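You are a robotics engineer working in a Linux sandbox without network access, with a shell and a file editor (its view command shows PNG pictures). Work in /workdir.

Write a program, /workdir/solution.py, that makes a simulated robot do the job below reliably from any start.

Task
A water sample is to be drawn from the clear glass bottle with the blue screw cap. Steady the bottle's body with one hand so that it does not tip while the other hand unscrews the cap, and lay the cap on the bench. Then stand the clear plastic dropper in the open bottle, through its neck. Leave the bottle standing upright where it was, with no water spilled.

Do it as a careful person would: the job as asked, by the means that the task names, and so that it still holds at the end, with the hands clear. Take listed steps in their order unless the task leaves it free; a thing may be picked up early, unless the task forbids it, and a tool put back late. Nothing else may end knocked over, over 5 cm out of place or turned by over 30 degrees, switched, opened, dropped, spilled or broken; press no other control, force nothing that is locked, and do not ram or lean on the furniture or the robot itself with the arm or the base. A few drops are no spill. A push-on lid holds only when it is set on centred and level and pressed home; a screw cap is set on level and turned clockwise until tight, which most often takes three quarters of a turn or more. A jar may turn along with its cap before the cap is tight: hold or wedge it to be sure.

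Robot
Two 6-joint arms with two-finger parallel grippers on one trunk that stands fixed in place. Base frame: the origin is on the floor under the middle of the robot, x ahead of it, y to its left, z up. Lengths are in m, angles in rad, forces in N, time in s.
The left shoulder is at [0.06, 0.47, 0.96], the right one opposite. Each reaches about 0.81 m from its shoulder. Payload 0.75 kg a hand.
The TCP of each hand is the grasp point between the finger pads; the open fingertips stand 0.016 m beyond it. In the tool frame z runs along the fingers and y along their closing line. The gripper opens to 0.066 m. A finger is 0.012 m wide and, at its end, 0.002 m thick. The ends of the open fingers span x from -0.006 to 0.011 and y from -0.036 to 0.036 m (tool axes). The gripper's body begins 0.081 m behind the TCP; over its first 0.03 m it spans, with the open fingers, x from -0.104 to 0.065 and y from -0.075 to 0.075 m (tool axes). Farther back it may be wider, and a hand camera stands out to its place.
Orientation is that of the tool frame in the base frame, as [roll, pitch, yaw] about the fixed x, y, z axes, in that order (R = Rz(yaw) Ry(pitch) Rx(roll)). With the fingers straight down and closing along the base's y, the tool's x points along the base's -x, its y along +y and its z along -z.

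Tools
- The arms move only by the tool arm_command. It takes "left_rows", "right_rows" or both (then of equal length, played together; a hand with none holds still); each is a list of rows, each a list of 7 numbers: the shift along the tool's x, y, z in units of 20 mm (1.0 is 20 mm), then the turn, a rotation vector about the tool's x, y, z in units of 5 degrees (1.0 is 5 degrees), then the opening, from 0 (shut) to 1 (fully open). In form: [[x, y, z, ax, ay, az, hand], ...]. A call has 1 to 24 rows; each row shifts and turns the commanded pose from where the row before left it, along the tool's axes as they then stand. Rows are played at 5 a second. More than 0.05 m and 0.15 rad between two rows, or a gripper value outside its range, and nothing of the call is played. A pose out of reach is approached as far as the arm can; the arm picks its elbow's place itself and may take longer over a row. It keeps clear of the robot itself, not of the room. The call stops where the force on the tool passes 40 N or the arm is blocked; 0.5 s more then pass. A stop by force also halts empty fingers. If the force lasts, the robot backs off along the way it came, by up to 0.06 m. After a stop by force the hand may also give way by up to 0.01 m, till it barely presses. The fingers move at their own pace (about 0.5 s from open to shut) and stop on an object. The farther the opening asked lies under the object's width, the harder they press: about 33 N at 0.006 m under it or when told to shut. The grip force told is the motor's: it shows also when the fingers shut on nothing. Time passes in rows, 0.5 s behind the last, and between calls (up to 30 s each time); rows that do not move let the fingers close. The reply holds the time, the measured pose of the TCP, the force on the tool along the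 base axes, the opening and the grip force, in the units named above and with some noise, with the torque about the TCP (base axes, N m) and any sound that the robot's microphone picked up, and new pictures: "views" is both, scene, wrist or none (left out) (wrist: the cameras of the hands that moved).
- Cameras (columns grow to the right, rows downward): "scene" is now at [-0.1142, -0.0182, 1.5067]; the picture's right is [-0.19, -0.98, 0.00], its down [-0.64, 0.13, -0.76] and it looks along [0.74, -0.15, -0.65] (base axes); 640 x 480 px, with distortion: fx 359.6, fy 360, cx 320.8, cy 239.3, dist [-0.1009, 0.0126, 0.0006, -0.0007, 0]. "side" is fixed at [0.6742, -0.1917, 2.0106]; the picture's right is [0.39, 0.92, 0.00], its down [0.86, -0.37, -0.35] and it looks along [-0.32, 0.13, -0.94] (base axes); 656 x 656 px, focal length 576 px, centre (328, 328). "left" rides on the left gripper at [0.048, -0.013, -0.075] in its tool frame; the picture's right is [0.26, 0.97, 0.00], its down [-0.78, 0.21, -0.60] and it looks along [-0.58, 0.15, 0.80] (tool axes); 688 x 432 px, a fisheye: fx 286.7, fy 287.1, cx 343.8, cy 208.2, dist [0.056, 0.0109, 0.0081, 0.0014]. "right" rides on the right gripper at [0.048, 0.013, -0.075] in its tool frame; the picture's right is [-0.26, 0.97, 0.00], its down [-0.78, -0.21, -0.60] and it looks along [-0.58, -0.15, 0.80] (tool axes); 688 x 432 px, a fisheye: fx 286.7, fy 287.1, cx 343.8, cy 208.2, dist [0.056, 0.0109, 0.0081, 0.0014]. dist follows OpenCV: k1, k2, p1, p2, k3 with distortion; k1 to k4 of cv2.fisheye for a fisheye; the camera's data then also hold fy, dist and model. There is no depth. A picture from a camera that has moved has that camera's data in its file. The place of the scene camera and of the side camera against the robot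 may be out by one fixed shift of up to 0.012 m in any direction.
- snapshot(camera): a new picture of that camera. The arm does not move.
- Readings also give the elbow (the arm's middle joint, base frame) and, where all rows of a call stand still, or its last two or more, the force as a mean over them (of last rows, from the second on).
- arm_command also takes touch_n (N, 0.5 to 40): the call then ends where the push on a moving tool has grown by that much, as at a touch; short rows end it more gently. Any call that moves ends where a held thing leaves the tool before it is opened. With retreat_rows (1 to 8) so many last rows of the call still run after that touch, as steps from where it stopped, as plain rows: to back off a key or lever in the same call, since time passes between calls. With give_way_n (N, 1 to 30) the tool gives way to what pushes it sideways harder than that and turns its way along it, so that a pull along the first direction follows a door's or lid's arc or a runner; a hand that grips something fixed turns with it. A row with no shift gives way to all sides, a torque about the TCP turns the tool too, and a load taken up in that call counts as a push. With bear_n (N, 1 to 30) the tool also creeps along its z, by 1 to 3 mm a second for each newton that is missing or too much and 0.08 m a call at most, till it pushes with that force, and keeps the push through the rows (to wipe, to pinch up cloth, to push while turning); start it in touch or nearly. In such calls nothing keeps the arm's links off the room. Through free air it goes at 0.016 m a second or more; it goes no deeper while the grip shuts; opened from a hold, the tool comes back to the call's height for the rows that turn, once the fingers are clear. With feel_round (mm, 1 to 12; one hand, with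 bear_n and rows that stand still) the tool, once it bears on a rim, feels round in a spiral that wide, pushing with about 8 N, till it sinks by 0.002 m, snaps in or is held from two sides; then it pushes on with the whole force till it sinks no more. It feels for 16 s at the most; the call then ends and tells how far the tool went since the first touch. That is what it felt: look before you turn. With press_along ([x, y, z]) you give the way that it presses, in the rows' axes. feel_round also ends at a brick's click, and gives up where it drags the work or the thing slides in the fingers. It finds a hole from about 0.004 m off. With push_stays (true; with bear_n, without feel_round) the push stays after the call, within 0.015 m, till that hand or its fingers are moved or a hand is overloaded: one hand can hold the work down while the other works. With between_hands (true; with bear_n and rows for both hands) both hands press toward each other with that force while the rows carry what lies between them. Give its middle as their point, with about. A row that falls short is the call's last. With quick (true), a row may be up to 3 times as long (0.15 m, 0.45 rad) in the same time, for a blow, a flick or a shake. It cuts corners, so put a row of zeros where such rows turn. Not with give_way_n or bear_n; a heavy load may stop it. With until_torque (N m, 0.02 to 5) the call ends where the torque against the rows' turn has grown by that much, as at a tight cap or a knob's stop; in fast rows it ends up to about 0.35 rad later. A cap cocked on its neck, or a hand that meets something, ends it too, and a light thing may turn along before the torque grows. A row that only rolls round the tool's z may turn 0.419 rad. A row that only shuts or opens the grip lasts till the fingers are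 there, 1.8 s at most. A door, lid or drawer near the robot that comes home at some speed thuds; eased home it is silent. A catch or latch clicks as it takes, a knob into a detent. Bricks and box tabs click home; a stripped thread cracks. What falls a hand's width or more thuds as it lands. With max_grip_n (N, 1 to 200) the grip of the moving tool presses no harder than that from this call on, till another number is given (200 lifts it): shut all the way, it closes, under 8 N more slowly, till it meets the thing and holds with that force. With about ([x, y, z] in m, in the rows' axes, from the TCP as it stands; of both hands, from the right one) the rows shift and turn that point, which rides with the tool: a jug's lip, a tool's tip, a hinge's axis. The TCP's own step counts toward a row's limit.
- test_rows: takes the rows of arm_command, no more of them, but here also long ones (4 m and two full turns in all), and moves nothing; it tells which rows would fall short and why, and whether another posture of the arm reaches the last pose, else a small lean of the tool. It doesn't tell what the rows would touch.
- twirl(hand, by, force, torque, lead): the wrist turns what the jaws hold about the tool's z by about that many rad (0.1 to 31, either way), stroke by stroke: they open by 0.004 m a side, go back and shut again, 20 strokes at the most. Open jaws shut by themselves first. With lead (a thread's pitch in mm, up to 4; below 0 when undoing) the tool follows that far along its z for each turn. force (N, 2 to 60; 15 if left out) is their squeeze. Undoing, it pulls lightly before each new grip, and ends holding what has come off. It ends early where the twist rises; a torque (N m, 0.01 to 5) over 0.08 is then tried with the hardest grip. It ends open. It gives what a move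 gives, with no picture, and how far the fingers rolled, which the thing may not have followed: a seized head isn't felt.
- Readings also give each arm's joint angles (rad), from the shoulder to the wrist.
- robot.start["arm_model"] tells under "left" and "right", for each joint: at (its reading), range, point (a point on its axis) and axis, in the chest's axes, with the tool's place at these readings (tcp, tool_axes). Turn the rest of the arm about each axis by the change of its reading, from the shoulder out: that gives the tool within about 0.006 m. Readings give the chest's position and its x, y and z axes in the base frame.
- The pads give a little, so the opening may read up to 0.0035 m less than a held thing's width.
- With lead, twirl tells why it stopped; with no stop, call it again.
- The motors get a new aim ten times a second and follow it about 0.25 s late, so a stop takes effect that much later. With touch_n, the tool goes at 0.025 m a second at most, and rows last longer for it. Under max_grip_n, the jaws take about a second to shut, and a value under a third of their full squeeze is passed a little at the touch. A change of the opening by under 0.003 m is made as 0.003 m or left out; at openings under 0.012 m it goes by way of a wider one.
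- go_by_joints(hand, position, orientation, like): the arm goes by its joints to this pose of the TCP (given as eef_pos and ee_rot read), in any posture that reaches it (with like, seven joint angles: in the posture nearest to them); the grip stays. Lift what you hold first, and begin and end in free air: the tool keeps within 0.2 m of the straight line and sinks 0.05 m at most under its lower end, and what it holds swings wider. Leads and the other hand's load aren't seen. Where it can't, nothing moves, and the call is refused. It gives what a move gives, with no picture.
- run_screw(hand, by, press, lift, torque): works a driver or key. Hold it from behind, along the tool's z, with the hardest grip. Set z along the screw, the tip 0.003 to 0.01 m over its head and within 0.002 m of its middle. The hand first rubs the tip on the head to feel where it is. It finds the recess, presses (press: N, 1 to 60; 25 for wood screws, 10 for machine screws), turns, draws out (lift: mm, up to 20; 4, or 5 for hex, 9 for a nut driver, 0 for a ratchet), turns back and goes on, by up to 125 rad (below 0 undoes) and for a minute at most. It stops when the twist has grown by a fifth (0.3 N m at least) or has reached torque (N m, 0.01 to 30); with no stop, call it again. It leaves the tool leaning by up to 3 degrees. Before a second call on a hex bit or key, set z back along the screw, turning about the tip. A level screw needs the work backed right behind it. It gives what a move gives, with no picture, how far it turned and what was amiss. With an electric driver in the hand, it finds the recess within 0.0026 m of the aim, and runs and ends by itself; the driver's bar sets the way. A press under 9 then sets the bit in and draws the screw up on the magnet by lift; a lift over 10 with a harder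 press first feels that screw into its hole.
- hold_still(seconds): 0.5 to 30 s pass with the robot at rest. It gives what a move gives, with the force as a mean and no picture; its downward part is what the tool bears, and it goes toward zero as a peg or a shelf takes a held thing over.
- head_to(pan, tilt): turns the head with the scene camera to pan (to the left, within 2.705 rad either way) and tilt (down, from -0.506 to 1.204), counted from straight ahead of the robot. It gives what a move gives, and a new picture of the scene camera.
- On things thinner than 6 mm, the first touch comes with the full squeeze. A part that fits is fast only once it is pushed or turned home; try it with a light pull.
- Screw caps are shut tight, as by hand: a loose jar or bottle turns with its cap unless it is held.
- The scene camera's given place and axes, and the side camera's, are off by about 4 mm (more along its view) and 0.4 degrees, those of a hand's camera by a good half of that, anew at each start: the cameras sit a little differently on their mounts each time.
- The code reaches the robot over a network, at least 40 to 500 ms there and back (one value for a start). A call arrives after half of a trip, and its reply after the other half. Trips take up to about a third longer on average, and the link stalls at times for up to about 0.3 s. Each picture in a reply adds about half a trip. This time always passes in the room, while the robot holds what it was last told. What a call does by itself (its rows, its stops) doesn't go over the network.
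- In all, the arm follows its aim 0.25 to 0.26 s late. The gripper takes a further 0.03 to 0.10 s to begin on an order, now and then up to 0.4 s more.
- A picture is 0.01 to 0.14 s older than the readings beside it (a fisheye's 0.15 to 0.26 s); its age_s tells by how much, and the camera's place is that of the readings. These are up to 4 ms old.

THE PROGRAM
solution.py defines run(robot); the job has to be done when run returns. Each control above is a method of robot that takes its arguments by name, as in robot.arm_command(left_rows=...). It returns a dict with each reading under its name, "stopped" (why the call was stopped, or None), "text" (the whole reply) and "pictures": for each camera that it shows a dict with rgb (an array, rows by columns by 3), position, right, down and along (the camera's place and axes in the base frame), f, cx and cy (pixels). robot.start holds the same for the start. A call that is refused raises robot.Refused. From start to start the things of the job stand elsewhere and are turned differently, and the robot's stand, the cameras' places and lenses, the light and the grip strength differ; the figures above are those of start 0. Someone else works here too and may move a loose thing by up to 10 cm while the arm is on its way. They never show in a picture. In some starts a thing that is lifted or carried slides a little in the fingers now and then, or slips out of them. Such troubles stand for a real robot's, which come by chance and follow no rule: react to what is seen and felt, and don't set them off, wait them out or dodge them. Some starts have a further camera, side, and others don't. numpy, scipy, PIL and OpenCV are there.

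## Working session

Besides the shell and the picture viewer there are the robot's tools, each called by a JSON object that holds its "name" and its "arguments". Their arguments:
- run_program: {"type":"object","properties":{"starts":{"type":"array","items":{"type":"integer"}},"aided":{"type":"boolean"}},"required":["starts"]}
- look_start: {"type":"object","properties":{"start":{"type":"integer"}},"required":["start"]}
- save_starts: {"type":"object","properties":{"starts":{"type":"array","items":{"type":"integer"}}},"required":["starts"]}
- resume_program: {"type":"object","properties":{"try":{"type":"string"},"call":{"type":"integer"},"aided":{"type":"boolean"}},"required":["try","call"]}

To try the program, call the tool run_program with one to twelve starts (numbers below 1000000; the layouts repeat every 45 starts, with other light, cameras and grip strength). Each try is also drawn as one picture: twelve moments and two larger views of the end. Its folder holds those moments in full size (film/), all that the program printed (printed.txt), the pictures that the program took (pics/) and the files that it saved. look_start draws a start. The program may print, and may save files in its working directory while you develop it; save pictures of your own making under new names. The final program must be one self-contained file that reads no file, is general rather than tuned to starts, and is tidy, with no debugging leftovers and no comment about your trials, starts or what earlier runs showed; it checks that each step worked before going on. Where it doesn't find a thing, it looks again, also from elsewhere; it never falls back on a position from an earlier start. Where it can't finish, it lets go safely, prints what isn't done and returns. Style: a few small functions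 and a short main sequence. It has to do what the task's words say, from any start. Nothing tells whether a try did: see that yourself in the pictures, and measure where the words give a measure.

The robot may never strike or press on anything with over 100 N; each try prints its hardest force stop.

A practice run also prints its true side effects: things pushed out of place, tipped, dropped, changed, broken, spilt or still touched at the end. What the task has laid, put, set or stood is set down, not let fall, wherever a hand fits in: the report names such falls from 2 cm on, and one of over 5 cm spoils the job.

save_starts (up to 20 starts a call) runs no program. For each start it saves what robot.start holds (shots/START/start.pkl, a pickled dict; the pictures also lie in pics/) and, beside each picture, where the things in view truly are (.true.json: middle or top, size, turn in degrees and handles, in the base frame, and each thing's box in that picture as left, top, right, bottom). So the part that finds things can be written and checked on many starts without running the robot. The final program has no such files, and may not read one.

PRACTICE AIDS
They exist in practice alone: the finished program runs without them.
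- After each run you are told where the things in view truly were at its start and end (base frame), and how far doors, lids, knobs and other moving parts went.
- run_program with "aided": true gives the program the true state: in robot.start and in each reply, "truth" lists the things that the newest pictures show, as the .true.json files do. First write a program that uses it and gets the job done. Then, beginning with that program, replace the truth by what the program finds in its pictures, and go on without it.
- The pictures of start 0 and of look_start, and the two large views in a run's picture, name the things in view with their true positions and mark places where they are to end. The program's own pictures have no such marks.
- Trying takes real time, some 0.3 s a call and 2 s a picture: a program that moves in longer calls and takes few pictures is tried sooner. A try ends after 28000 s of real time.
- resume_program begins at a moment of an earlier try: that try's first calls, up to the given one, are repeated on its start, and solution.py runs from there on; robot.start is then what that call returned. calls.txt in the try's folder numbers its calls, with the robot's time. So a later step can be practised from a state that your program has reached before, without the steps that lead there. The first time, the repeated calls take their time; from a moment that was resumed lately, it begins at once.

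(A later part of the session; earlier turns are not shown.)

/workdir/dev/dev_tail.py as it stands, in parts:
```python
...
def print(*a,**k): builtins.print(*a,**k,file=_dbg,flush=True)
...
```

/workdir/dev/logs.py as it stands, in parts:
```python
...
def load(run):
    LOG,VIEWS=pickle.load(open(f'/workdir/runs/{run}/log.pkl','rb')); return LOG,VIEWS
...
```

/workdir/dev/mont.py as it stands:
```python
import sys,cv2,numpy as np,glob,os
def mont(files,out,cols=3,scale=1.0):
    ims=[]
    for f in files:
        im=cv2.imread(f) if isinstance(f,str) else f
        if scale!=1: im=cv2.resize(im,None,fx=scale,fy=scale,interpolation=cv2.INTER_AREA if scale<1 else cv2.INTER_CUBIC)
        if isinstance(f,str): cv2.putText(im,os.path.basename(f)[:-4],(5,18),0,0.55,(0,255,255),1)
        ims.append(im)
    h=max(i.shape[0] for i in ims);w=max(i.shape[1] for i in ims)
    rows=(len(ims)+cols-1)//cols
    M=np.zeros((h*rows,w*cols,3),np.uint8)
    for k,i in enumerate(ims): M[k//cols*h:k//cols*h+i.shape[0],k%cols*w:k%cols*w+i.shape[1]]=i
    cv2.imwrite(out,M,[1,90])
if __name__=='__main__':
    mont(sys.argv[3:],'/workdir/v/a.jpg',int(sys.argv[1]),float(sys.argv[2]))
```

```bash
cd /workdir/dev; cat job.py loc.py x1.py dev_tail.py aid.py logs.py build.sh
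```

```text
class Job:
    def __init__(self, robot):
        self.rig = Rig(robot)
        self.arms = [Arm(self.rig, "left"), Arm(self.rig, "right")]
        self.bench = self.bottle = self.home = self.cap = self.keeper = None
        self.capped = True

    def head_views(self):
        yield self.rig.snapshot("scene")
        for pan, tilt in ((0.35, 0.8), (-0.35, 0.8), (0.0, 0.72)):
            yield View(self.rig.call("head_to", pan=pan, tilt=tilt)["pictures"]["scene"])

    def find_bottle(self):
        for view in self.head_views():
            bottle = (spot_cap if self.capped else spot_bottle)(view, np.array([0.52, 0, CAP_LEVEL]), [0.24, 0.36])
            if bottle is not None:
                self.bottle, self.bench = bottle, self.bench or Bench(view, bottle)
                return
        raise Failure("the bottle is not in sight")

    def dropper_in(self, view, centre, reach, heading=None):
        return spot_dropper(view, centre, reach, lambda points: self.bench.value(self.bench.bare, points)
                            & ~view.behind_bottle(points, self.bottle), heading)

    def find_dropper(self):
        for view in self.head_views():
            dropper = self.dropper_in(view, np.array([0.45, 0, DROPPER_LEVEL]), [0.2, 0.36])
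            if dropper is not None:
                return dropper
        raise Failure("the dropper is not in sight")

    def sight_bottle(self, arm, reach, ranged=True):
        view = arm.look()
        spot, fit = (spot_cap, fit_cap) if self.capped else (spot_bottle, fit_bottle)
        found = spot(view, self.bottle, reach)
        found = None if found is None else fit(view, found)
        if found is None or abs(found[2] - CAP_LEVEL) > 0.03:
            raise Failure("the bottle is not where it was seen")
        if ranged:
            arm.shift[2] += CAP_LEVEL - found[2]
        else:
            found = view.origin + (found - view.origin) * apart(self.bottle, view.origin) / apart(found, view.origin)
        self.bottle = at_height(found, CAP_LEVEL)

    def take_bottle(self, arm):
        if self.keeper is arm:
            return
        self.leave_bottle()
        arm.grip(FULL_OPENING)
        arm.reach(*hold_pose(arm, self.bottle, 0.17, 1.12, 0.8))
        self.sight_bottle(arm, 0.12)
        arm.move(*hold_pose(arm, self.bottle, 0.11, 1.04, 0.6), tries=2)
        self.sight_bottle(arm, 0.02)
        arm.move(*hold_pose(arm, self.bottle, 0.065), tries=3)
        self.sight_bottle(arm, 0.012, ranged=False)
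        arm.move(*hold_pose(arm, self.bottle, 0.055), tries=3)
        self.keeper, self.home = arm, self.bottle if self.home is None else self.home
        arm.move(*hold_pose(arm, self.bottle, HOLD_DEPTH - (0.014 if self.capped else 0.024)), step=0.004, learn=False)
        if arm.grip(0) < 0.063:
            raise Failure("the bottle is not in the hand")

    def held_bottle(self):
        p, R = self.keeper.pose()
        return at_height(p + HOLD_DEPTH * R[:, 2] / np.linalg.norm(R[:2, 2]), CAP_LEVEL)

    def slide_bottle(self, goal):
        self.keeper.move(*hold_pose(self.keeper, goal), step=0.006, learn=False)
        self.bottle = self.held_bottle()
        if self.keeper.reading("width") < 0.058:
            raise Failure("the bottle slipped from the hand")

    def leave_bottle(self):
        if self.keeper is not None:
            arm, self.bottle, self.keeper = self.keeper, self.held_bottle(), None
            arm.grip(FULL_OPENING)
            arm.move(*hold_pose(arm, self.bottle, 0.065), step=0.006)
            arm.move(*hold_pose(arm, self.bottle, 0.12, 1.13, 0.7))
            arm.park()

    def centre_over_cap(self, arm, rolls):
        azimuth = arm.bearing(self.bottle)
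        arm.reach(at_height(self.bottle - 0.07 * level(azimuth), 1.13), aim(azimuth, np.pi / 2))
        self.sight_bottle(arm, 0.05)
        seen = []
        for roll in rolls[::-1]:
            arm.move(at_height(self.bottle, 1.085), aim(azimuth, np.pi / 2, roll), step=0.025, tries=2)
            self.sight_bottle(arm, 0.02)
            seen.append(self.bottle)
        arm.move(at_height(np.mean(seen, 0), CAP_LEVEL + 0.007), aim(azimuth, np.pi / 2, rolls[0]), step=0.01, tries=3)

    def cap_lifts_off(self, arm):
        (p, R), held = arm.pose(), self.keeper.pose()[0]
        arm.move(p + 0.015 * UP, R, step=0.004, learn=False)
        if (arm.pose()[0] - p - self.keeper.pose()[0] + held)[2] > 0.009:
            return True
        arm.move(p, R, step=0.004, tries=3)
        return False

    def unscrew(self, arm):
        middle = -1.2 * arm.side
        self.centre_over_cap(arm, [middle + STROKE / 2, middle - STROKE / 2])
        for stroke in range(12):
            if not 0.04 < arm.grip(0) < 0.052:
                raise Failure("the cap is not in the hand")
            arm.roll(-STROKE)
            if self.keeper.reading("width") < 0.058:
                raise Failure("the bottle slipped from the hand")
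            if stroke >= 3 and self.cap_lifts_off(arm):
                self.capped = False
                p, R = arm.pose()
                arm.move(p + 0.03 * UP, R, step=0.006)
                arm.move(p + 0.05 * UP - 0.11 * level(arm.bearing(p)), aim(arm.bearing(p), np.pi / 2))
                return
            arm.grip(FULL_OPENING)
            arm.roll(STROKE)
        raise Failure("the cap does not come off")

    def lay_cap(self, arm, dropper):
        self.cap = plan_cap_place(arm, self.bench, self.bottle, self.home, dropper)
        R = aim(arm.bearing(self.cap), np.pi / 2)
        above = at_height(self.cap - 0.03 * level(arm.bearing(self.cap)), 1.1)
        arm.move(above, R, step=0.02)
        arm.move(at_height(self.cap, BENCH + 0.04), R, tries=2)
        arm.move(at_height(self.cap, BENCH + 0.012), R, step=0.004, learn=False)
        arm.grip(FULL_OPENING)
        arm.move(at_height(self.cap, BENCH + 0.06), R, step=0.01)
        arm.move(above, R)
        arm.park()

    def pick_dropper(self, arm, dropper, grip):
        arm.reach(*survey_pose(arm, dropper[0]))
        seen = self.dropper_in(arm.look(), dropper[0], 0.12)
        if seen is None or apart(seen[0], dropper[0]) > 0.045 or np.cos(seen[1] - dropper[1]) < 0.97:
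            raise Failure("the dropper is not where it was seen")
        above, near, _ = pick_poses(arm, seen, *grip)
        arm.reach(*above)
        arm.move(*near, tries=2)
        seen = self.dropper_in(arm.look(), seen[0], 0.02, seen[1])
        if seen is None:
            raise Failure("the dropper is not where it was seen")
        p, R = pick_poses(arm, seen, *grip)[2]
        arm.grip(0.036)
        arm.move(p + 0.015 * UP, R, tries=3)
        arm.look()
        arm.move(p - 0.006 * UP, R, step=0.005, learn=False)
        arm.grip(0)
        arm.move(p + 0.04 * UP, R, step=0.008)
        arm.look()
        if arm.reading("width") < 0.003:
            raise Failure("the dropper is not in the hand")
        return seen

    def shift_dropper(self, dropper):
        _, arm, grip = plan_fetch(self.arms, dropper, self.bottle)
        dropper = self.pick_dropper(arm, dropper, grip)
        place = plan_lay(self.arms, arm, grip, self.bench, dropper, self.bottle, self.cap) or dropper
        above, near, (p, R) = pick_poses(arm, place, *grip)
        arm.move(p + 0.04 * UP, R)
        arm.move(p - 0.003 * UP, R, step=0.005, learn=False)
        arm.grip(0.036)
        arm.move(*near, step=0.01)
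        arm.move(*above)
        arm.grip(FULL_OPENING)
        arm.park()

    def stand_dropper(self):
        for _ in range(3):
            dropper = self.find_dropper()
            cost, arm, grip = plan_pick(self.arms, dropper, self.bottle)
            if cost < 1:
                break
            self.shift_dropper(dropper)
        dropper = self.pick_dropper(arm, dropper, grip)
        arm.move(*pick_poses(arm, dropper, *grip)[0])
        lean, swing = grip[1], plan_insert(arm, self.bottle, grip[1])[1]
        poses = insert_poses(arm, self.bottle, lean, swing)
        arm.reach(*poses[0])
        arm.move(*poses[0], tries=2)
        arm.look()
        self.rig.snapshot("scene")
        for off in (0.035, 0.018, 0, 0):
            arm.move(poses[1][0] + off * arm.side * poses[1][1][:, 1] * -1, poses[1][1], tries=2)
            arm.look()
            if off == 0:
                e = np.array(TRUE['lab bottle']['centre']) - TRUE['dropper']['centre']
                print('true offset', e, TRUE['dropper'])
                self.bottle = self.bottle + e * [1, 1, 0]
                poses = insert_poses(arm, self.bottle, lean, swing)
        for pose in poses[1:]:
            arm.move(*pose, step=0.006, tries=2)
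            arm.look()
        arm.grip(0.04)
        p, R = poses[-1]
        arm.move(p + 0.04 * UP - 0.03 * R[:, 2], R, step=0.008)
        arm.grip(FULL_OPENING)
        arm.look()
        arm.move(*poses[0])
        arm.look()
        arm.park()


def run(robot):
    job = Job(robot)
    job.find_bottle()
    dropper = job.find_dropper()
    spot, carrier, holder, twister = plan_spot(job.arms, job.bench, job.bottle, dropper)
    print(spot, carrier.name, holder.name)
    job.take_bottle(carrier)
    job.slide_bottle(spot)
    job.take_bottle(holder)
    job.unscrew(twister)
    if carrier is holder:
        job.slide_bottle(job.home)
    job.leave_bottle()
    job.lay_cap(twister, dropper)
    if carrier is twister:
        job.take_bottle(carrier)
        job.slide_bottle(job.home)
        job.leave_bottle()
    job.stand_dropper()
    job.rig.snapshot("scene")
WATER_RADIUS, WATER_LEVEL, RIM_RADIUS = 0.0325, BENCH + 0.032, 0.0165

def circle(radius, z, count=40):
    return level(np.linspace(0, 2 * np.pi, count, endpoint=False)) * radius + (z - CAP_LEVEL) * UP


def outward_normals(view, points, along):
    normals = (view.project(points + 0.01 * along) - view.project(points))[:, ::-1] * [1, -1]
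    return normals / np.linalg.norm(normals, axis=1, keepdims=True)


def dark_lines(view):
    log = np.log(blur(view.grey, 0.6) + 10)
    return cv2.morphologyEx(log, cv2.MORPH_BLACKHAT, np.ones((9, 9)))


def bottle_marks(view, centre, capped):
    """Weighted outlines, each with an image that falls off across it."""
    rise = (view.origin - centre)[2] / apart(view.origin, centre)
    marks = [(0.5 * (0.2 < rise + 0.097 / apart(view.origin, centre) < 2), "tint", circle(WATER_RADIUS, WATER_LEVEL)[::-1])]
    if capped:
        marks.append((1, "blue", cap_outline(view, centre, 48)))
    elif rise > 0.2:
        marks += [(0.5, "dark", circle(RIM_RADIUS + 0.002, MOUTH_LEVEL)[::-1]), (0.5, "dark", circle(RIM_RADIUS - 0.002, MOUTH_LEVEL))]
    return [m for m in marks if m[0]]


def locate_bottle(view, guess, reach, capped, dbg=None):
    images = {"tint": view.tint(), "blue": view.blueness(), "dark": dark_lines(view) * 0.3}
    scale = view.focal[0] / np.linalg.norm(guess - view.origin)
    free = 1.0 - cv2.dilate(view.black, np.ones((7, 7)))
    centre = guess
    for reach, step, rise in ((reach, 0.004, 2), (0.006, 0.0015, 3), (0.0015, 0.0005, 3)):
        sigma = max(0.8, 0.5 * step * scale)
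        points = (grid(centre, reach, step).reshape(-1, 1, 3) + np.arange(-rise, rise + 1)[:, None] * step * UP).reshape(-1, 3)
        marks = bottle_marks(view, centre, capped)
        score, parts = 0, []
        for weight, name, outline in marks:
            slope = np.stack(np.gradient(blur(images[name], sigma))[::-1], -1)
            slope *= (free / (np.linalg.norm(slope, axis=2) + 0.01 / sigma))[..., None]
            normals = outward_normals(view, centre + outline, np.roll(outline, -1, 0) - np.roll(outline, 1, 0))
            s = np.concatenate([-(view.sample(slope.astype(np.float32), chunk[:, None] + outline) * normals).sum(2).mean(1) for chunk in np.array_split(points, len(points) // 20000 + 1)])
            parts.append(s); score = score + weight * s / sum(m[0] for m in marks)
        best = (score - 0.05 * ((points[:, 2] - CAP_LEVEL) / 0.012) ** 2).argmax()
        centre = points[best]
    if dbg is not None: dbg.update(parts=[round(float(s[best]),2) for s in parts], marks=marks)
    return centre, score[best]
HOLD_LEVEL, HOLD_PITCH, HOLD_DEPTH = 1.012, 0.1, 0.005
def hold_pose(arm, bottle, back=HOLD_DEPTH, z=HOLD_LEVEL, pitch=HOLD_PITCH):
    azimuth = np.arctan2(*(arm.twist @ aim(arm.bearing(bottle), HOLD_PITCH))[1::-1, 2])
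    return at_height(bottle - back * level(azimuth), z), aim(azimuth, pitch)
def experiment(robot):
    job = Job(robot); job.find_bottle(); dropper = job.find_dropper()
    spot, carrier, holder, twister = plan_spot(job.arms, job.bench, job.bottle, dropper)
    arm=carrier
    def show(tag):
        job.rig.snapshot('scene'); print(tag,tr('lab bottle','cap')); note(arm,'holder'); print('   finger',arm.reading('finger_force'),'T',arm.reading('wrist_torque'))
    def sight(arm,reach,**k):
        try: job.sight_bottle(arm,reach,**k)
        except Failure: print('NOT SEEN')
    arm.reach(*hold_pose(arm, job.bottle, 0.17, 1.12, 0.8)); sight(arm, 0.12)
    arm.move(*hold_pose(arm, job.bottle, 0.11, 1.05, 0.55), tries=2); sight(arm, 0.02)
    arm.move(*hold_pose(arm, job.bottle, 0.06, 1.026), tries=2); sight(arm, 0.012, ranged=False)
    arm.move(*hold_pose(arm, job.bottle, z=1.026), step=0.008, tries=2)
    job.keeper=arm
    for z in (1.026,1.02,1.015,1.008):
        arm.move(*hold_pose(arm, job.bottle, z=z), step=0.003, learn=False)
        arm.grip(0); show('z %.3f'%z); 
        if z>1.01: arm.grip(1)
    arm.move(*hold_pose(arm, job.bottle, z=1.02), step=0.003, learn=False); show('lift')
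    arm.move(*hold_pose(arm, spot, z=1.02), step=0.006, learn=False); show('carried')
    job.bottle=job.held_bottle()
    arm.move(*hold_pose(arm, job.bottle, z=1.008), step=0.003, learn=False); show('down')
    arm.grip(1); arm.move(*hold_pose(arm, job.bottle, z=1.004), step=0.003, learn=False); arm.grip(0); show('regrip')
    t=twister; middle = -1.2 * t.side
    job.sight_bottle=lambda a,r,f=job.sight_bottle: _try(f,a,r)
    job.centre_over_cap(t, [middle + STROKE / 2, middle - STROKE / 2])
    for stroke in range(2):
        t.grip(0); show('gripped')
        for k in range(4 if stroke==0 else 1):
            t.roll(-STROKE/(4 if stroke==0 else 1)); note(t,'twister'); print('   Tt',t.reading('wrist_torque')); show('turned')
        t.grip(0.058); t.roll(STROKE); note(t,'twister')
    show('end')
def _try(f,*a):
    try: f(*a)
    except Failure: print('NOT SEEN')


import pickle,builtins,traceback
_dbg=open('dbg.txt','w')
def print(*a,**k): builtins.print(*a,**k,file=_dbg,flush=True)
np.set_printoptions(precision=3, suppress=True, linewidth=220)
LOG=[]; TRUE={}; VIEWS=[]
_call=Rig.call
def call(self,tool,**k):
    r=_call(self,tool,**k); LOG.append((tool,k,{a:b for a,b in r.items() if a!='pictures'}))
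    for t in r.get('truth',[]) or []: TRUE[t['name']]=t
    if r.get('stopped'): print(f'[{len(LOG)}] STOP',tool,r['stopped'][:90])
    if 'sound' in r.get('text','') or 'heard' in r.get('text',''): print(f'[{len(LOG)}] SOUND',[l for l in r['text'].split('\n') if 'sound' in l or 'heard' in l])
    if tool in('snapshot','head_to'):
        VIEWS.append(dict(n=len(LOG),cam=k.get('camera','scene'),pic=list(r['pictures'].values())[0],truth={t['name']:t for t in r.get('truth',[]) or []},known=dict(TRUE)))
    return r
Rig.call=call
def note(a,tag='',p=None,R=None):
    p1,R1=a.pose(); e='' if p is None else 'err %s %s'%(np.round((p1-p)*1e3,1),np.round(np.degrees(rotvec(R1@R.T)),1))
    print(f"[{len(LOG)}] {a.name[0]} {tag}",p1,e,'w',a.reading('width'),'F',np.round(a.reading('contact_force')).astype(int),'b',np.round(a.bias*1e3).astype(int),'t',a.rig.state['time'])
def wrap(cls,name,after):
    f=getattr(cls,name)
    def g(self,*a,**k):
        r=f(self,*a,**k); after(self,r,*a,**k); return r
    setattr(cls,name,g)
def tr(*names): return ' '.join(f"{n} {TRUE[n]['centre']} yaw {TRUE[n].get('yaw')} tilt {TRUE[n].get('tilt')};" for n in names if n in TRUE)
wrap(Arm,'move',lambda s,r,p,R,*a,**k:note(s,'mv',p,R))
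wrap(Arm,'travel',lambda s,r,q:(note(s,'travel'),print('      dq',np.round((s.joints()-q)*1e3))))
wrap(Arm,'grip',lambda s,r,w:print(f'[{len(LOG)}]   {s.name[0]} grip {w:.3f} -> {r}'))
wrap(Arm,'look',lambda s,v:VIEWS[-1].update(origin=v.origin.copy(),axes=v.axes.copy(),pose=s.pose(),width=s.reading('width')))
wrap(Job,'sight_bottle',lambda s,r,arm,reach,**k:print(f'[{len(LOG)}]   bottle',s.bottle,'mount',arm.mount*1e3,'shift %.1f'%(arm.shift[2]*1e3),'twist',np.round(np.degrees(rotvec(arm.twist)),1),tr('lab bottle')))
wrap(Job,'dropper_in',lambda s,r,*a:print(f'[{len(LOG)}]   dropper',r and (r[0],round(np.degrees(r[1]))),tr('dropper')))
_run=run
def run(robot):
    try: (globals().get('experiment') or _run)(robot)
    except Exception as e: print(traceback.format_exc()); builtins.print('EXC',len(LOG),repr(e))
    finally: pickle.dump((LOG,VIEWS),open('log.pkl','wb'))
def spot_bottle(view,centre,reach): return centre
def fit_bottle(view,centre): return centre
import pickle,glob,re,numpy as np
def load(run):
    LOG,VIEWS=pickle.load(open(f'/workdir/runs/{run}/log.pkl','rb')); return LOG,VIEWS
def view(w,View):
    v=View(w['pic'])
    if 'origin' in w: v.origin,v.axes=w['origin'].copy(),w['axes'].copy()
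    return v
cd /workdir/dev; cat head.py vision.py motion.py plan.py job.py "$@" > ../solution.py; python3 -c "import ast;ast.parse(open('../solution.py').read())"
```

```bash
cd /workdir; ls runs; cat runs/009_start1/dbg.txt 2>/dev/null | head -150 || true; ls runs/009_start1; cat dev/t19.py dev/t18.py dev/t10.py
```

```text
004_start4
005_start0
005_start3
006_start14
007_start1
007_start2
008_start0
008_start1
008_start2
009_start1
009_start2
009_start3
009_start5
009_start6
009_start8
010_start3
010_start6
010_start8
calls.txt
film
film.png
log.pkl
pics
printed.txt
solution.py
exec(open('head.py').read()); exec(open('vision.py').read())
from logs import *
from mont import mont
import sys
ims=[]
for run,ns in (('009_start1',(74,80,84,87,89)),):
    LOG,VIEWS=load(run)
    for w in VIEWS:
        if w['n'] not in ns: continue
        v=view(w,View); p,R=w['pose']; print(w['n'],w['truth'].get('dropper'),p,R[:,2])
        m=v.project(p+R@[-0.05,0,0.01]); k=2.6
        M=np.array([[k,0,150-k*m[0]],[0,k,330-k*m[1]]])
        t=v.tint(); t=np.clip((blur(t,0.8)+0.1)*600,0,255).astype(np.uint8)
        for src in (np.clip((v.rgb[:,:,::-1]-60)*1.6,0,255).astype(np.uint8),cv2.cvtColor(t,cv2.COLOR_GRAY2BGR)):
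            im=cv2.warpAffine(src,M,(300,620),flags=cv2.INTER_CUBIC)
            for s in (-0.1415,-0.0295,0.0135):
                u=(v.project(p+R@[s,0,0.0095])-m)*k+[150,330]; cv2.line(im,(int(u[0])-45,int(u[1])),(int(u[0])-25,int(u[1])),(0,0,255))
            ims.append(im)
mont(ims[0::2]+ims[1::2],'../v/a.jpg',5)
exec(open('head.py').read()); exec(open('vision.py').read()); exec(open('loc.py').read())
from logs import *
from mont import mont
import sys,time
np.set_printoptions(precision=1,suppress=True,linewidth=200)
ims=[]; want=sys.argv[1]
for run in sys.argv[2:]:
    LOG,VIEWS=load(run)
    for w in VIEWS:
        if 'lab bottle' not in w['truth']: continue
        B=w['truth']['lab bottle']; cap=w['known'].get('cap'); g=at_height(B['centre'],CAP_LEVEL)
        capped= cap is None or (apart(cap['centre'],g)<0.02 and cap['centre'][2]>1) 
        if 'cap' not in w['truth'] and w['n']>60: capped=False
        if (want=='cap')!=capped or (capped and w['cam']=='scene'): continue
        v=view(w,View); d={}; t=time.time()
        c,s=locate_bottle(v,g+[0.01,-0.01,0],0.12,capped,d); t=time.time()-t
        print(run,w['n'],w['cam'],(c-g)*1e3,'%.2f'%s,d['parts'],'t %.1f'%t)
        uv=v.project(g-0.05*UP); k=min(3,1.5*np.linalg.norm(g-v.origin)/v.focal[0]*1e3); m=uv
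        im=cv2.warpAffine(v.rgb[:,:,::-1].astype(np.uint8),np.array([[k,0,110-k*m[0]],[0,k,130-k*m[1]]]),(220,260),flags=cv2.INTER_CUBIC)
        for _,_,o in d['marks']:
            for u in v.project(c+o[::2]): cv2.circle(im,tuple(np.round((u-m)*k+[110,130]).astype(int)),1,(0,0,255),-1)
        cv2.putText(im,f"{run[1:3]}s{run[9:]} {w['n']} {s:.2f}",(3,15),0,0.55,(0,255,255),2); ims.append(im)
mont(ims,'../v/a.jpg',8)
import time
exec(''.join(open(f).read() for f in 'head.py vision.py motion.py plan.py'.split()))
from data import *
from mont import mont
class Rb: pass
np.set_printoptions(precision=2,suppress=True,linewidth=200)
ims=[]
for i in range(45):
    s,th=start(i); rb=Rb(); rb.start=s; rig=Rig(rb); arms=[Arm(rig,'left'),Arm(rig,'right')]
    v=View(s['pictures']['scene']); d=th['dropper']; B=spot_cap(v,np.array([0.52,0,CAP_LEVEL]),[0.24,0.36]); b=Bench(v,B)
    D=(at_height(d['centre'],DROPPER_LEVEL),np.radians(d['yaw'])); t=time.time()
    B=at_height(th['lab bottle']['centre'],CAP_LEVEL)
    spot,K,H,T=plan_spot(arms,b,B,D); cap=plan_cap_place(T,b,B if K is H else spot,B,D)
    c,a,g=plan_pick(arms,D,B); D2=None; txt='%.2f %s %s'%(c,a.name[0],g[1:3])
    if c>0.8:
        c,a,g=plan_fetch(arms,D,B); D2=plan_lay(arms,a,g,b,D,B,cap); txt+=' | fetch %.2f %s %s'%(c,a.name[0],np.round(g,3))
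        if D2 is not None: c,a,g=plan_pick(arms,D2,B); txt+=' -> %.2f %s %s'%(c,a.name[0],g[1:3])
        else: txt+=' NONE'
    print(i,'K',K.name[0],'H',H.name[0],txt,'t %.1f'%(time.time()-t))
    pts=grid([0.48,0.02,BENCH],[0.28,0.40],0.0025)
    im=(v.sample(v.rgb,pts)[:,:,::-1]*(0.6+0.4*(b.value(b.room,pts)>0))[...,None]).astype(np.uint8).copy()
    q=lambda p:tuple(np.round((np.array(p)[:2]-pts[0,0,:2])/0.0025).astype(int)[::-1])
    for DD,col in((D,(0,0,255)),(D2,(255,0,255))):
        if DD is not None: P=dropper_points(DD); cv2.line(im,q(P[0]),q(P[-1]),col,2); cv2.line(im,q(P[0]),q(P[2]),col,5)
    cv2.circle(im,q(B),14,(255,0,0),2); cv2.circle(im,q(spot),14,(0,160,0) if K is H else (0,140,255),2); cv2.line(im,q(B),q(spot),(0,160,0)); cv2.circle(im,q(cap),9,(255,0,0),-1)
    im=im[::-1,::-1].copy(); cv2.putText(im,str(i),(5,20),0,0.7,(0,255,255),2); ims.append(im)
mont(ims,'../v/a.jpg',7,0.85)
```

```bash
cd /workdir; cat runs/009_start1/printed.txt | cut -c1-260 | tail -90
```

```text
   dropper score 0.61
[2]   dropper (array([ 0.43 , -0.122,  0.916]), 162) dropper [0.416, -0.122, 0.917] yaw 160.0 tilt 0;
[0.35  0.09  1.039] right right
[3]   r grip 0.066 -> 0.066
[4] r travel [ 0.403 -0.086  1.109]  w 0.066 F [ -8 -12  -6] b [ -7 -16  -5  15  -8 -15] t 8.4
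      dq [  7.  16.   5. -19.   8.  17.]
[5]   bottle [0.518 0.046 1.039] mount [0.472 1.055 1.844] shift 4.7 twist [ 3.1  0.7 -2.5] lab bottle [0.506, 0.038, 0.978] yaw 149.0 tilt 0;
[7] r mv [ 0.444 -0.035  1.041] err [ 1.  -0.6  0.8] [-0.4 -0.5  0.1] w 0.066 F [12 12 -1] b [ -1 -21   2  15  -5 -14] t 12.6
[8]   bottle [0.516 0.043 1.039] mount [0.473 1.615 2.06 ] shift 1.3 twist [ 3.2  1.1 -1.7] lab bottle [0.506, 0.038, 0.978] yaw 149.0 tilt 0;
[10] r mv [ 0.474 -0.006  0.983] err [ 0.9 -0.7 -0.2] [-0.3 -0.2  0. ] w 0.066 F [ -9 -12   1] b [  2 -21  -2 -15  -7  15] t 16.1
[11]   bottle [0.517 0.042 1.039] mount [0.822 1.454 2.042] shift 1.3 twist [ 4.1  1.  -1. ] lab bottle [0.506, 0.038, 0.978] yaw 149.0 tilt 0;
[12] r mv [0.48  0.    0.984] err [-0.8 -0.5  0.9] [-0.1 -0.3  0. ] w 0.066 F [-13 -12  -1] b [  1 -17  -6 -15  -4  15] t 17.4
[13] r mv [0.508 0.033 0.984] err [-0.2  1.1  0.7] [ 0.1 -0.5 -0.1] w 0.066 F [-14 -14   1] b [  1 -17  -6 -15  -4  15] t 20.4
[14]   r grip 0.000 -> 0.0653
[16] r mv [0.341 0.066 0.985] err [ 2.9 -0.3  2. ] [-0.2 -1.2 -0. ] w 0.065 F [12 15 -2] b [  1 -17  -6 -15  -4  15] t 29.4
[17] l travel [0.312 0.146 1.121]  w 0.066 F [-11  15 -11] b [  0  -4 -25 -11  10   0] t 33.2
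      dq [  0.   4.  25.  11. -10.   2.]
[18]   bottle [0.348 0.085 1.039] mount [-2.155 -0.731  3.035] shift 2.0 twist [-0.6 -0.8  1.8] lab bottle [0.343, 0.087, 0.978] yaw 156.0 tilt 0;
[21] l mv [0.349 0.086 1.083] err [ 0.6  1.  -1.9] [-0.3 -0.1  0.4] w 0.066 F [ 17 -23  11] b [  3 -13 -15  -7   8   5] t 42.6
[22]   bottle [0.347 0.089 1.039] mount [-2.155 -0.731  3.035] shift -1.0 twist [-0.2 -1.1  1.7] lab bottle [0.341, 0.086, 0.978] yaw 156.0 tilt 0;
[25] l mv [0.347 0.089 1.083] err [-0.6  0.6 -1.8] [-0.   0.  -0.3] w 0.066 F [ 18 -23  12] b [  3 -23   6  -8  -6   2] t 51.5
[26]   bottle [0.345 0.089 1.039] mount [-2.155 -0.731  3.035] shift -0.7 twist [-0.4 -0.8  1.8] lab bottle [0.34, 0.086, 0.978] yaw 156.0 tilt 0;
[27] l mv [0.346 0.089 1.045] err [-0.2  0.2 -0.6] [0.1 0.1 0.2] w 0.066 F [ 16 -20   8] b [  3 -23   4  -7  -6   5] t 53.4
[28]   l grip 0.000 -> 0.0452
[30]   l grip 0.066 -> 0.066
[32]   l grip 0.000 -> 0.0458
[34]   l grip 0.066 -> 0.0658
[36]   l grip 0.000 -> 0.0458
[38]   l grip 0.066 -> 0.0658
[40]   l grip 0.000 -> 0.0452
[42] l mv [0.345 0.091 1.069] err [-0.2  0.5  1. ] [-0.  -0.4  0. ] w 0.0447 F [-13  18 -11] b [  3 -23   4  -7  -6   5] t 83.8
[43] l mv [0.344 0.091 1.1  ] err [-0.7 -0.1  0.7] [-0.3  0.1 -0. ] w 0.0447 F [-16  21 -15] b [  3 -19  -1  -6  -3   5] t 85.8
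[45] l mv [0.278 0.179 1.122] err [-0.5 -0.6  3.4] [-0.3 -0.3 -0.3] w 0.0447 F [ 12 -14   9] b [  3 -17   9  -6  -7   3] t 92.6
[47] r mv [0.495 0.025 0.984] err [-3.8  3.2  1. ] [-0.2 -0.2  0.5] w 0.0638 F [-13 -14   1] b [  1 -17  -6 -15  -4  15] t 100.0
[48]   r grip 0.066 -> 0.066
[49] r mv [ 0.471 -0.004  0.984] err [ 0.9 -0.6  1.2] [-0.5 -0.4  0. ] w 0.066 F [12 15 -3] b [  1 -15  -3 -15 -11  15] t 103.6
[50] r mv [ 0.435 -0.045  1.131] err [0.8 0.1 1.1] [-0.2 -0.9 -0.5] w 0.066 F [ 0 -2 -9] b [ -5 -14  -6  13  -2  -3] t 106.9
[51] r travel [ 0.291 -0.453  1.167]  w 0.066 F [10  2  8] b [-11  10   0   4  -8 -13] t 111.3
      dq [  6. -23.  -6.   9.   6.   9.]
[52] l mv [0.398 0.171 1.097] err [ 0.3  0.9 -3.3] [ 0.  -0.1  0.1] w 0.0445 F [-17  14 -13] b [  2 -11 -12  -6   8   3] t 113.7
[54] l mv [0.419 0.149 0.951] err [-0.5 -0.8  1.4] [ 0.1  0.3 -0. ] w 0.0445 F [ 13 -12   2] b [  2 -17   8  -5 -15   3] t 117.9
[55] l mv [0.42  0.15  0.932] err [0.3 0.1 9.8] [-0.9 -0.7 -0.4] w 0.0445 F [ 6 -4 22] b [  2 -17   8  -5 -15   3] t 120.5
[56]   l grip 0.066 -> 0.066
[57] l mv [0.419 0.15  0.966] err [-0.5  0.  -4.3] [-0.1 -0.2  0.2] w 0.066 F [ 2  0 -8] b [  2 -14 -11  -6   6   8] t 124.5
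[58] l mv [0.396 0.169 1.103] err [-1.1 -0.8  2.7] [-0.1  0.1 -0.5] w 0.066 F [-14  12 -10] b [  3 -16   1  -3  -4   2] t 127.4
[59] l travel [0.298 0.468 1.163]  w 0.066 F [12 -2  9] b [ 5  5  2 -3 -9  9] t 130.8
      dq [ -2. -21.  -1.   1.   5.  -8.]
   dropper score 0.62
[60]   dropper (array([ 0.43 , -0.122,  0.916]), 162) dropper [0.416, -0.122, 0.917] yaw 160.0 tilt 0;
[61] r travel [ 0.38  -0.172  1.091]  w 0.066 F [-12 -13  -9] b [ -9 -14   5  11 -15  -8] t 136.2
      dq [-2. 24. -5. -7.  8. -5.]
   dropper score 0.71
[62]   dropper (array([ 0.416, -0.124,  0.916]), 162) dropper [0.416, -0.122, 0.917] yaw 160.0 tilt 0;
[64] r travel [ 0.423 -0.188  1.097]  w 0.066 F [-9 -5 -2] b [ -6 -19  16  11 -19  -9] t 144.8
      dq [ -3.   5. -11.   1.   4.   2.]
[66] r mv [ 0.474 -0.153  0.984] err [-0.   0.9 -1.2] [-0.1  0.1  0.3] w 0.066 F [-15 -11  -6] b [ -1 -24   8  11  -9  -2] t 148.6
   dropper score 0.73
[67]   dropper (array([ 0.42 , -0.124,  0.916]), 161) dropper [0.416, -0.122, 0.917] yaw 160.0 tilt 0;
[68]   r grip 0.036 -> 0.036
[69] r mv [ 0.48  -0.145  0.942] err [-0.3  1.1  1.1] [ 0.2 -0.  -0.2] w 0.036 F [3 2 6] b [ -3 -23   8   8  -9  -6] t 151.9
[71] r mv [ 0.48  -0.145  0.93 ] err [-0.2  1.2 10.5] [ 0.7 -0.7 -0.1] w 0.0361 F [-4 -1 13] b [ -3 -23   8   8  -9  -6] t 153.9
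[72]   r grip 0.000 -> 0.0114
[73] r mv [ 0.482 -0.147  0.967] err [ 1.7 -0.7  1.3] [-0.2 -0.2  0.2] w 0.0114 F [-4 -3 -8] b [ -1 -26  18  12 -15  -3] t 157.3
[75] r mv [ 0.423 -0.187  1.098] err [-2.   1.8  1.9] [ 0.3 -0.1  0. ] w 0.0114 F [-2  0 -9] b [ -6 -21  17   9 -13  -8] t 160.7
[78] r travel [ 0.492 -0.021  1.213]  w 0.0117 F [0 0 4] b [ -2 -24  11  15  -3 -15] t 173.1
      dq [ -3.   3.   6. -27. -10.  14.]
[79] r mv [ 0.489 -0.019  1.22 ] err [ 0.9  0.  -1.2] [-0.6 -0.1 -0.4] w 0.0117 F [ 2  0 -7] b [ -4 -24  12  15   7 -15] t 174.3
[83] r mv [0.543 0.024 1.202] err [ 0.6  0.2 -4.5] [-1.   0.2  0.1] w 0.0117 F [18 12  3] b [ -2 -32  20  15  -2 -15] t 178.0
[86] r mv [0.526 0.029 1.204] err [-0.2 -0.6 -1.8] [-0.4 -0.1 -0.1] w 0.0117 F [-14 -12  -2] b [  2 -25   3  15  -4 -12] t 180.6
[88] r mv [0.509 0.037 1.205] err [-0.3  0.1 -0.6] [-0.4 -0.3 -0.1] w 0.0117 F [19 15  4] b [  1 -23   1  15  -1 -10] t 182.3
true offset [ 0.    -0.008 -0.164] {'name': 'dropper', 'centre': [0.508, 0.052, 1.142], 'size': [0.155, 0.013, 0.014], 'yaw': 72.0, 'tilt': 94, 'foot_top_z': [1.064, 1.22]}
[90] r mv [0.509 0.03  1.207] err [-0.5  1.4  0.5] [-0.3 -0.3  0.1] w 0.0117 F [19 16  3] b [ -1 -26  10  15  -1 -15] t 183.5
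true offset [ 0.    -0.001 -0.164] {'name': 'dropper', 'centre': [0.508, 0.045, 1.142], 'size': [0.155, 0.013, 0.014], 'yaw': 75.0, 'tilt': 94, 'foot_top_z': [1.064, 1.22]}
[92] r mv [0.509 0.027 1.205] err [-0.1 -0.1 -1. ] [-0.5 -0.1 -0.2] w 0.0117 F [18 18  4] b [ -3 -24   8  15   4 -15] t 184.8
[94] r mv [0.511 0.026 1.135] err [ 1.1 -1.  -0.6] [-0.3 -0.4 -0.2] w 0.0117 F [2 3 6] b [ -3 -24   7  15   6  -9] t 188.3
[97] r mv [0.509 0.028 1.061] err [-0.4  0.2 -2.8] [-0.   0.2  0.2] w 0.0117 F [-14 -11   2] b [  0 -22   1  15   9  -6] t 193.0
[99]   r grip 0.040 -> 0.0396
[100] r mv [0.498 0.001 1.106] err [-0.1  1.4  2.2] [ 0.1 -0.1  0.2] w 0.0396 F [15 12 -2] b [ -1 -23  10  15  11 -15] t 197.0
[101]   r grip 0.066 -> 0.0657
[103] r mv [ 0.484 -0.028  1.219] err [-2.7  0.  -1.7] [-0.3 -0.2  0.2] w 0.0657 F [-2  1 -8] b [ -4 -16  -3  11  10  -2] t 201.3
[106] r travel [ 0.286 -0.464  1.164]  w 0.0657 F [2 0 6] b [ -1 -14   8  -3  -3  -6] t 209.0
      dq [ -2.  -2. -11.  13.  14.   4.]
```

```bash
cd /workdir/dev; python3 - <<'E'
from logs import *
from mont import mont
import cv2
LOG,VIEWS=load('009_start1')
ims=[w['pic']['rgb'][:,:,::-1].copy() for w in VIEWS if w['n'] in (74,80,84,89,95,98,102,104)]
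print([w['n'] for w in VIEWS])
mont(ims,'../v/a.jpg',3,0.9)
E
```

```text
[1, 2, 5, 8, 11, 18, 22, 26, 60, 62, 67, 70, 74, 80, 81, 84, 87, 89, 91, 93, 95, 98, 102, 104, 107]
```

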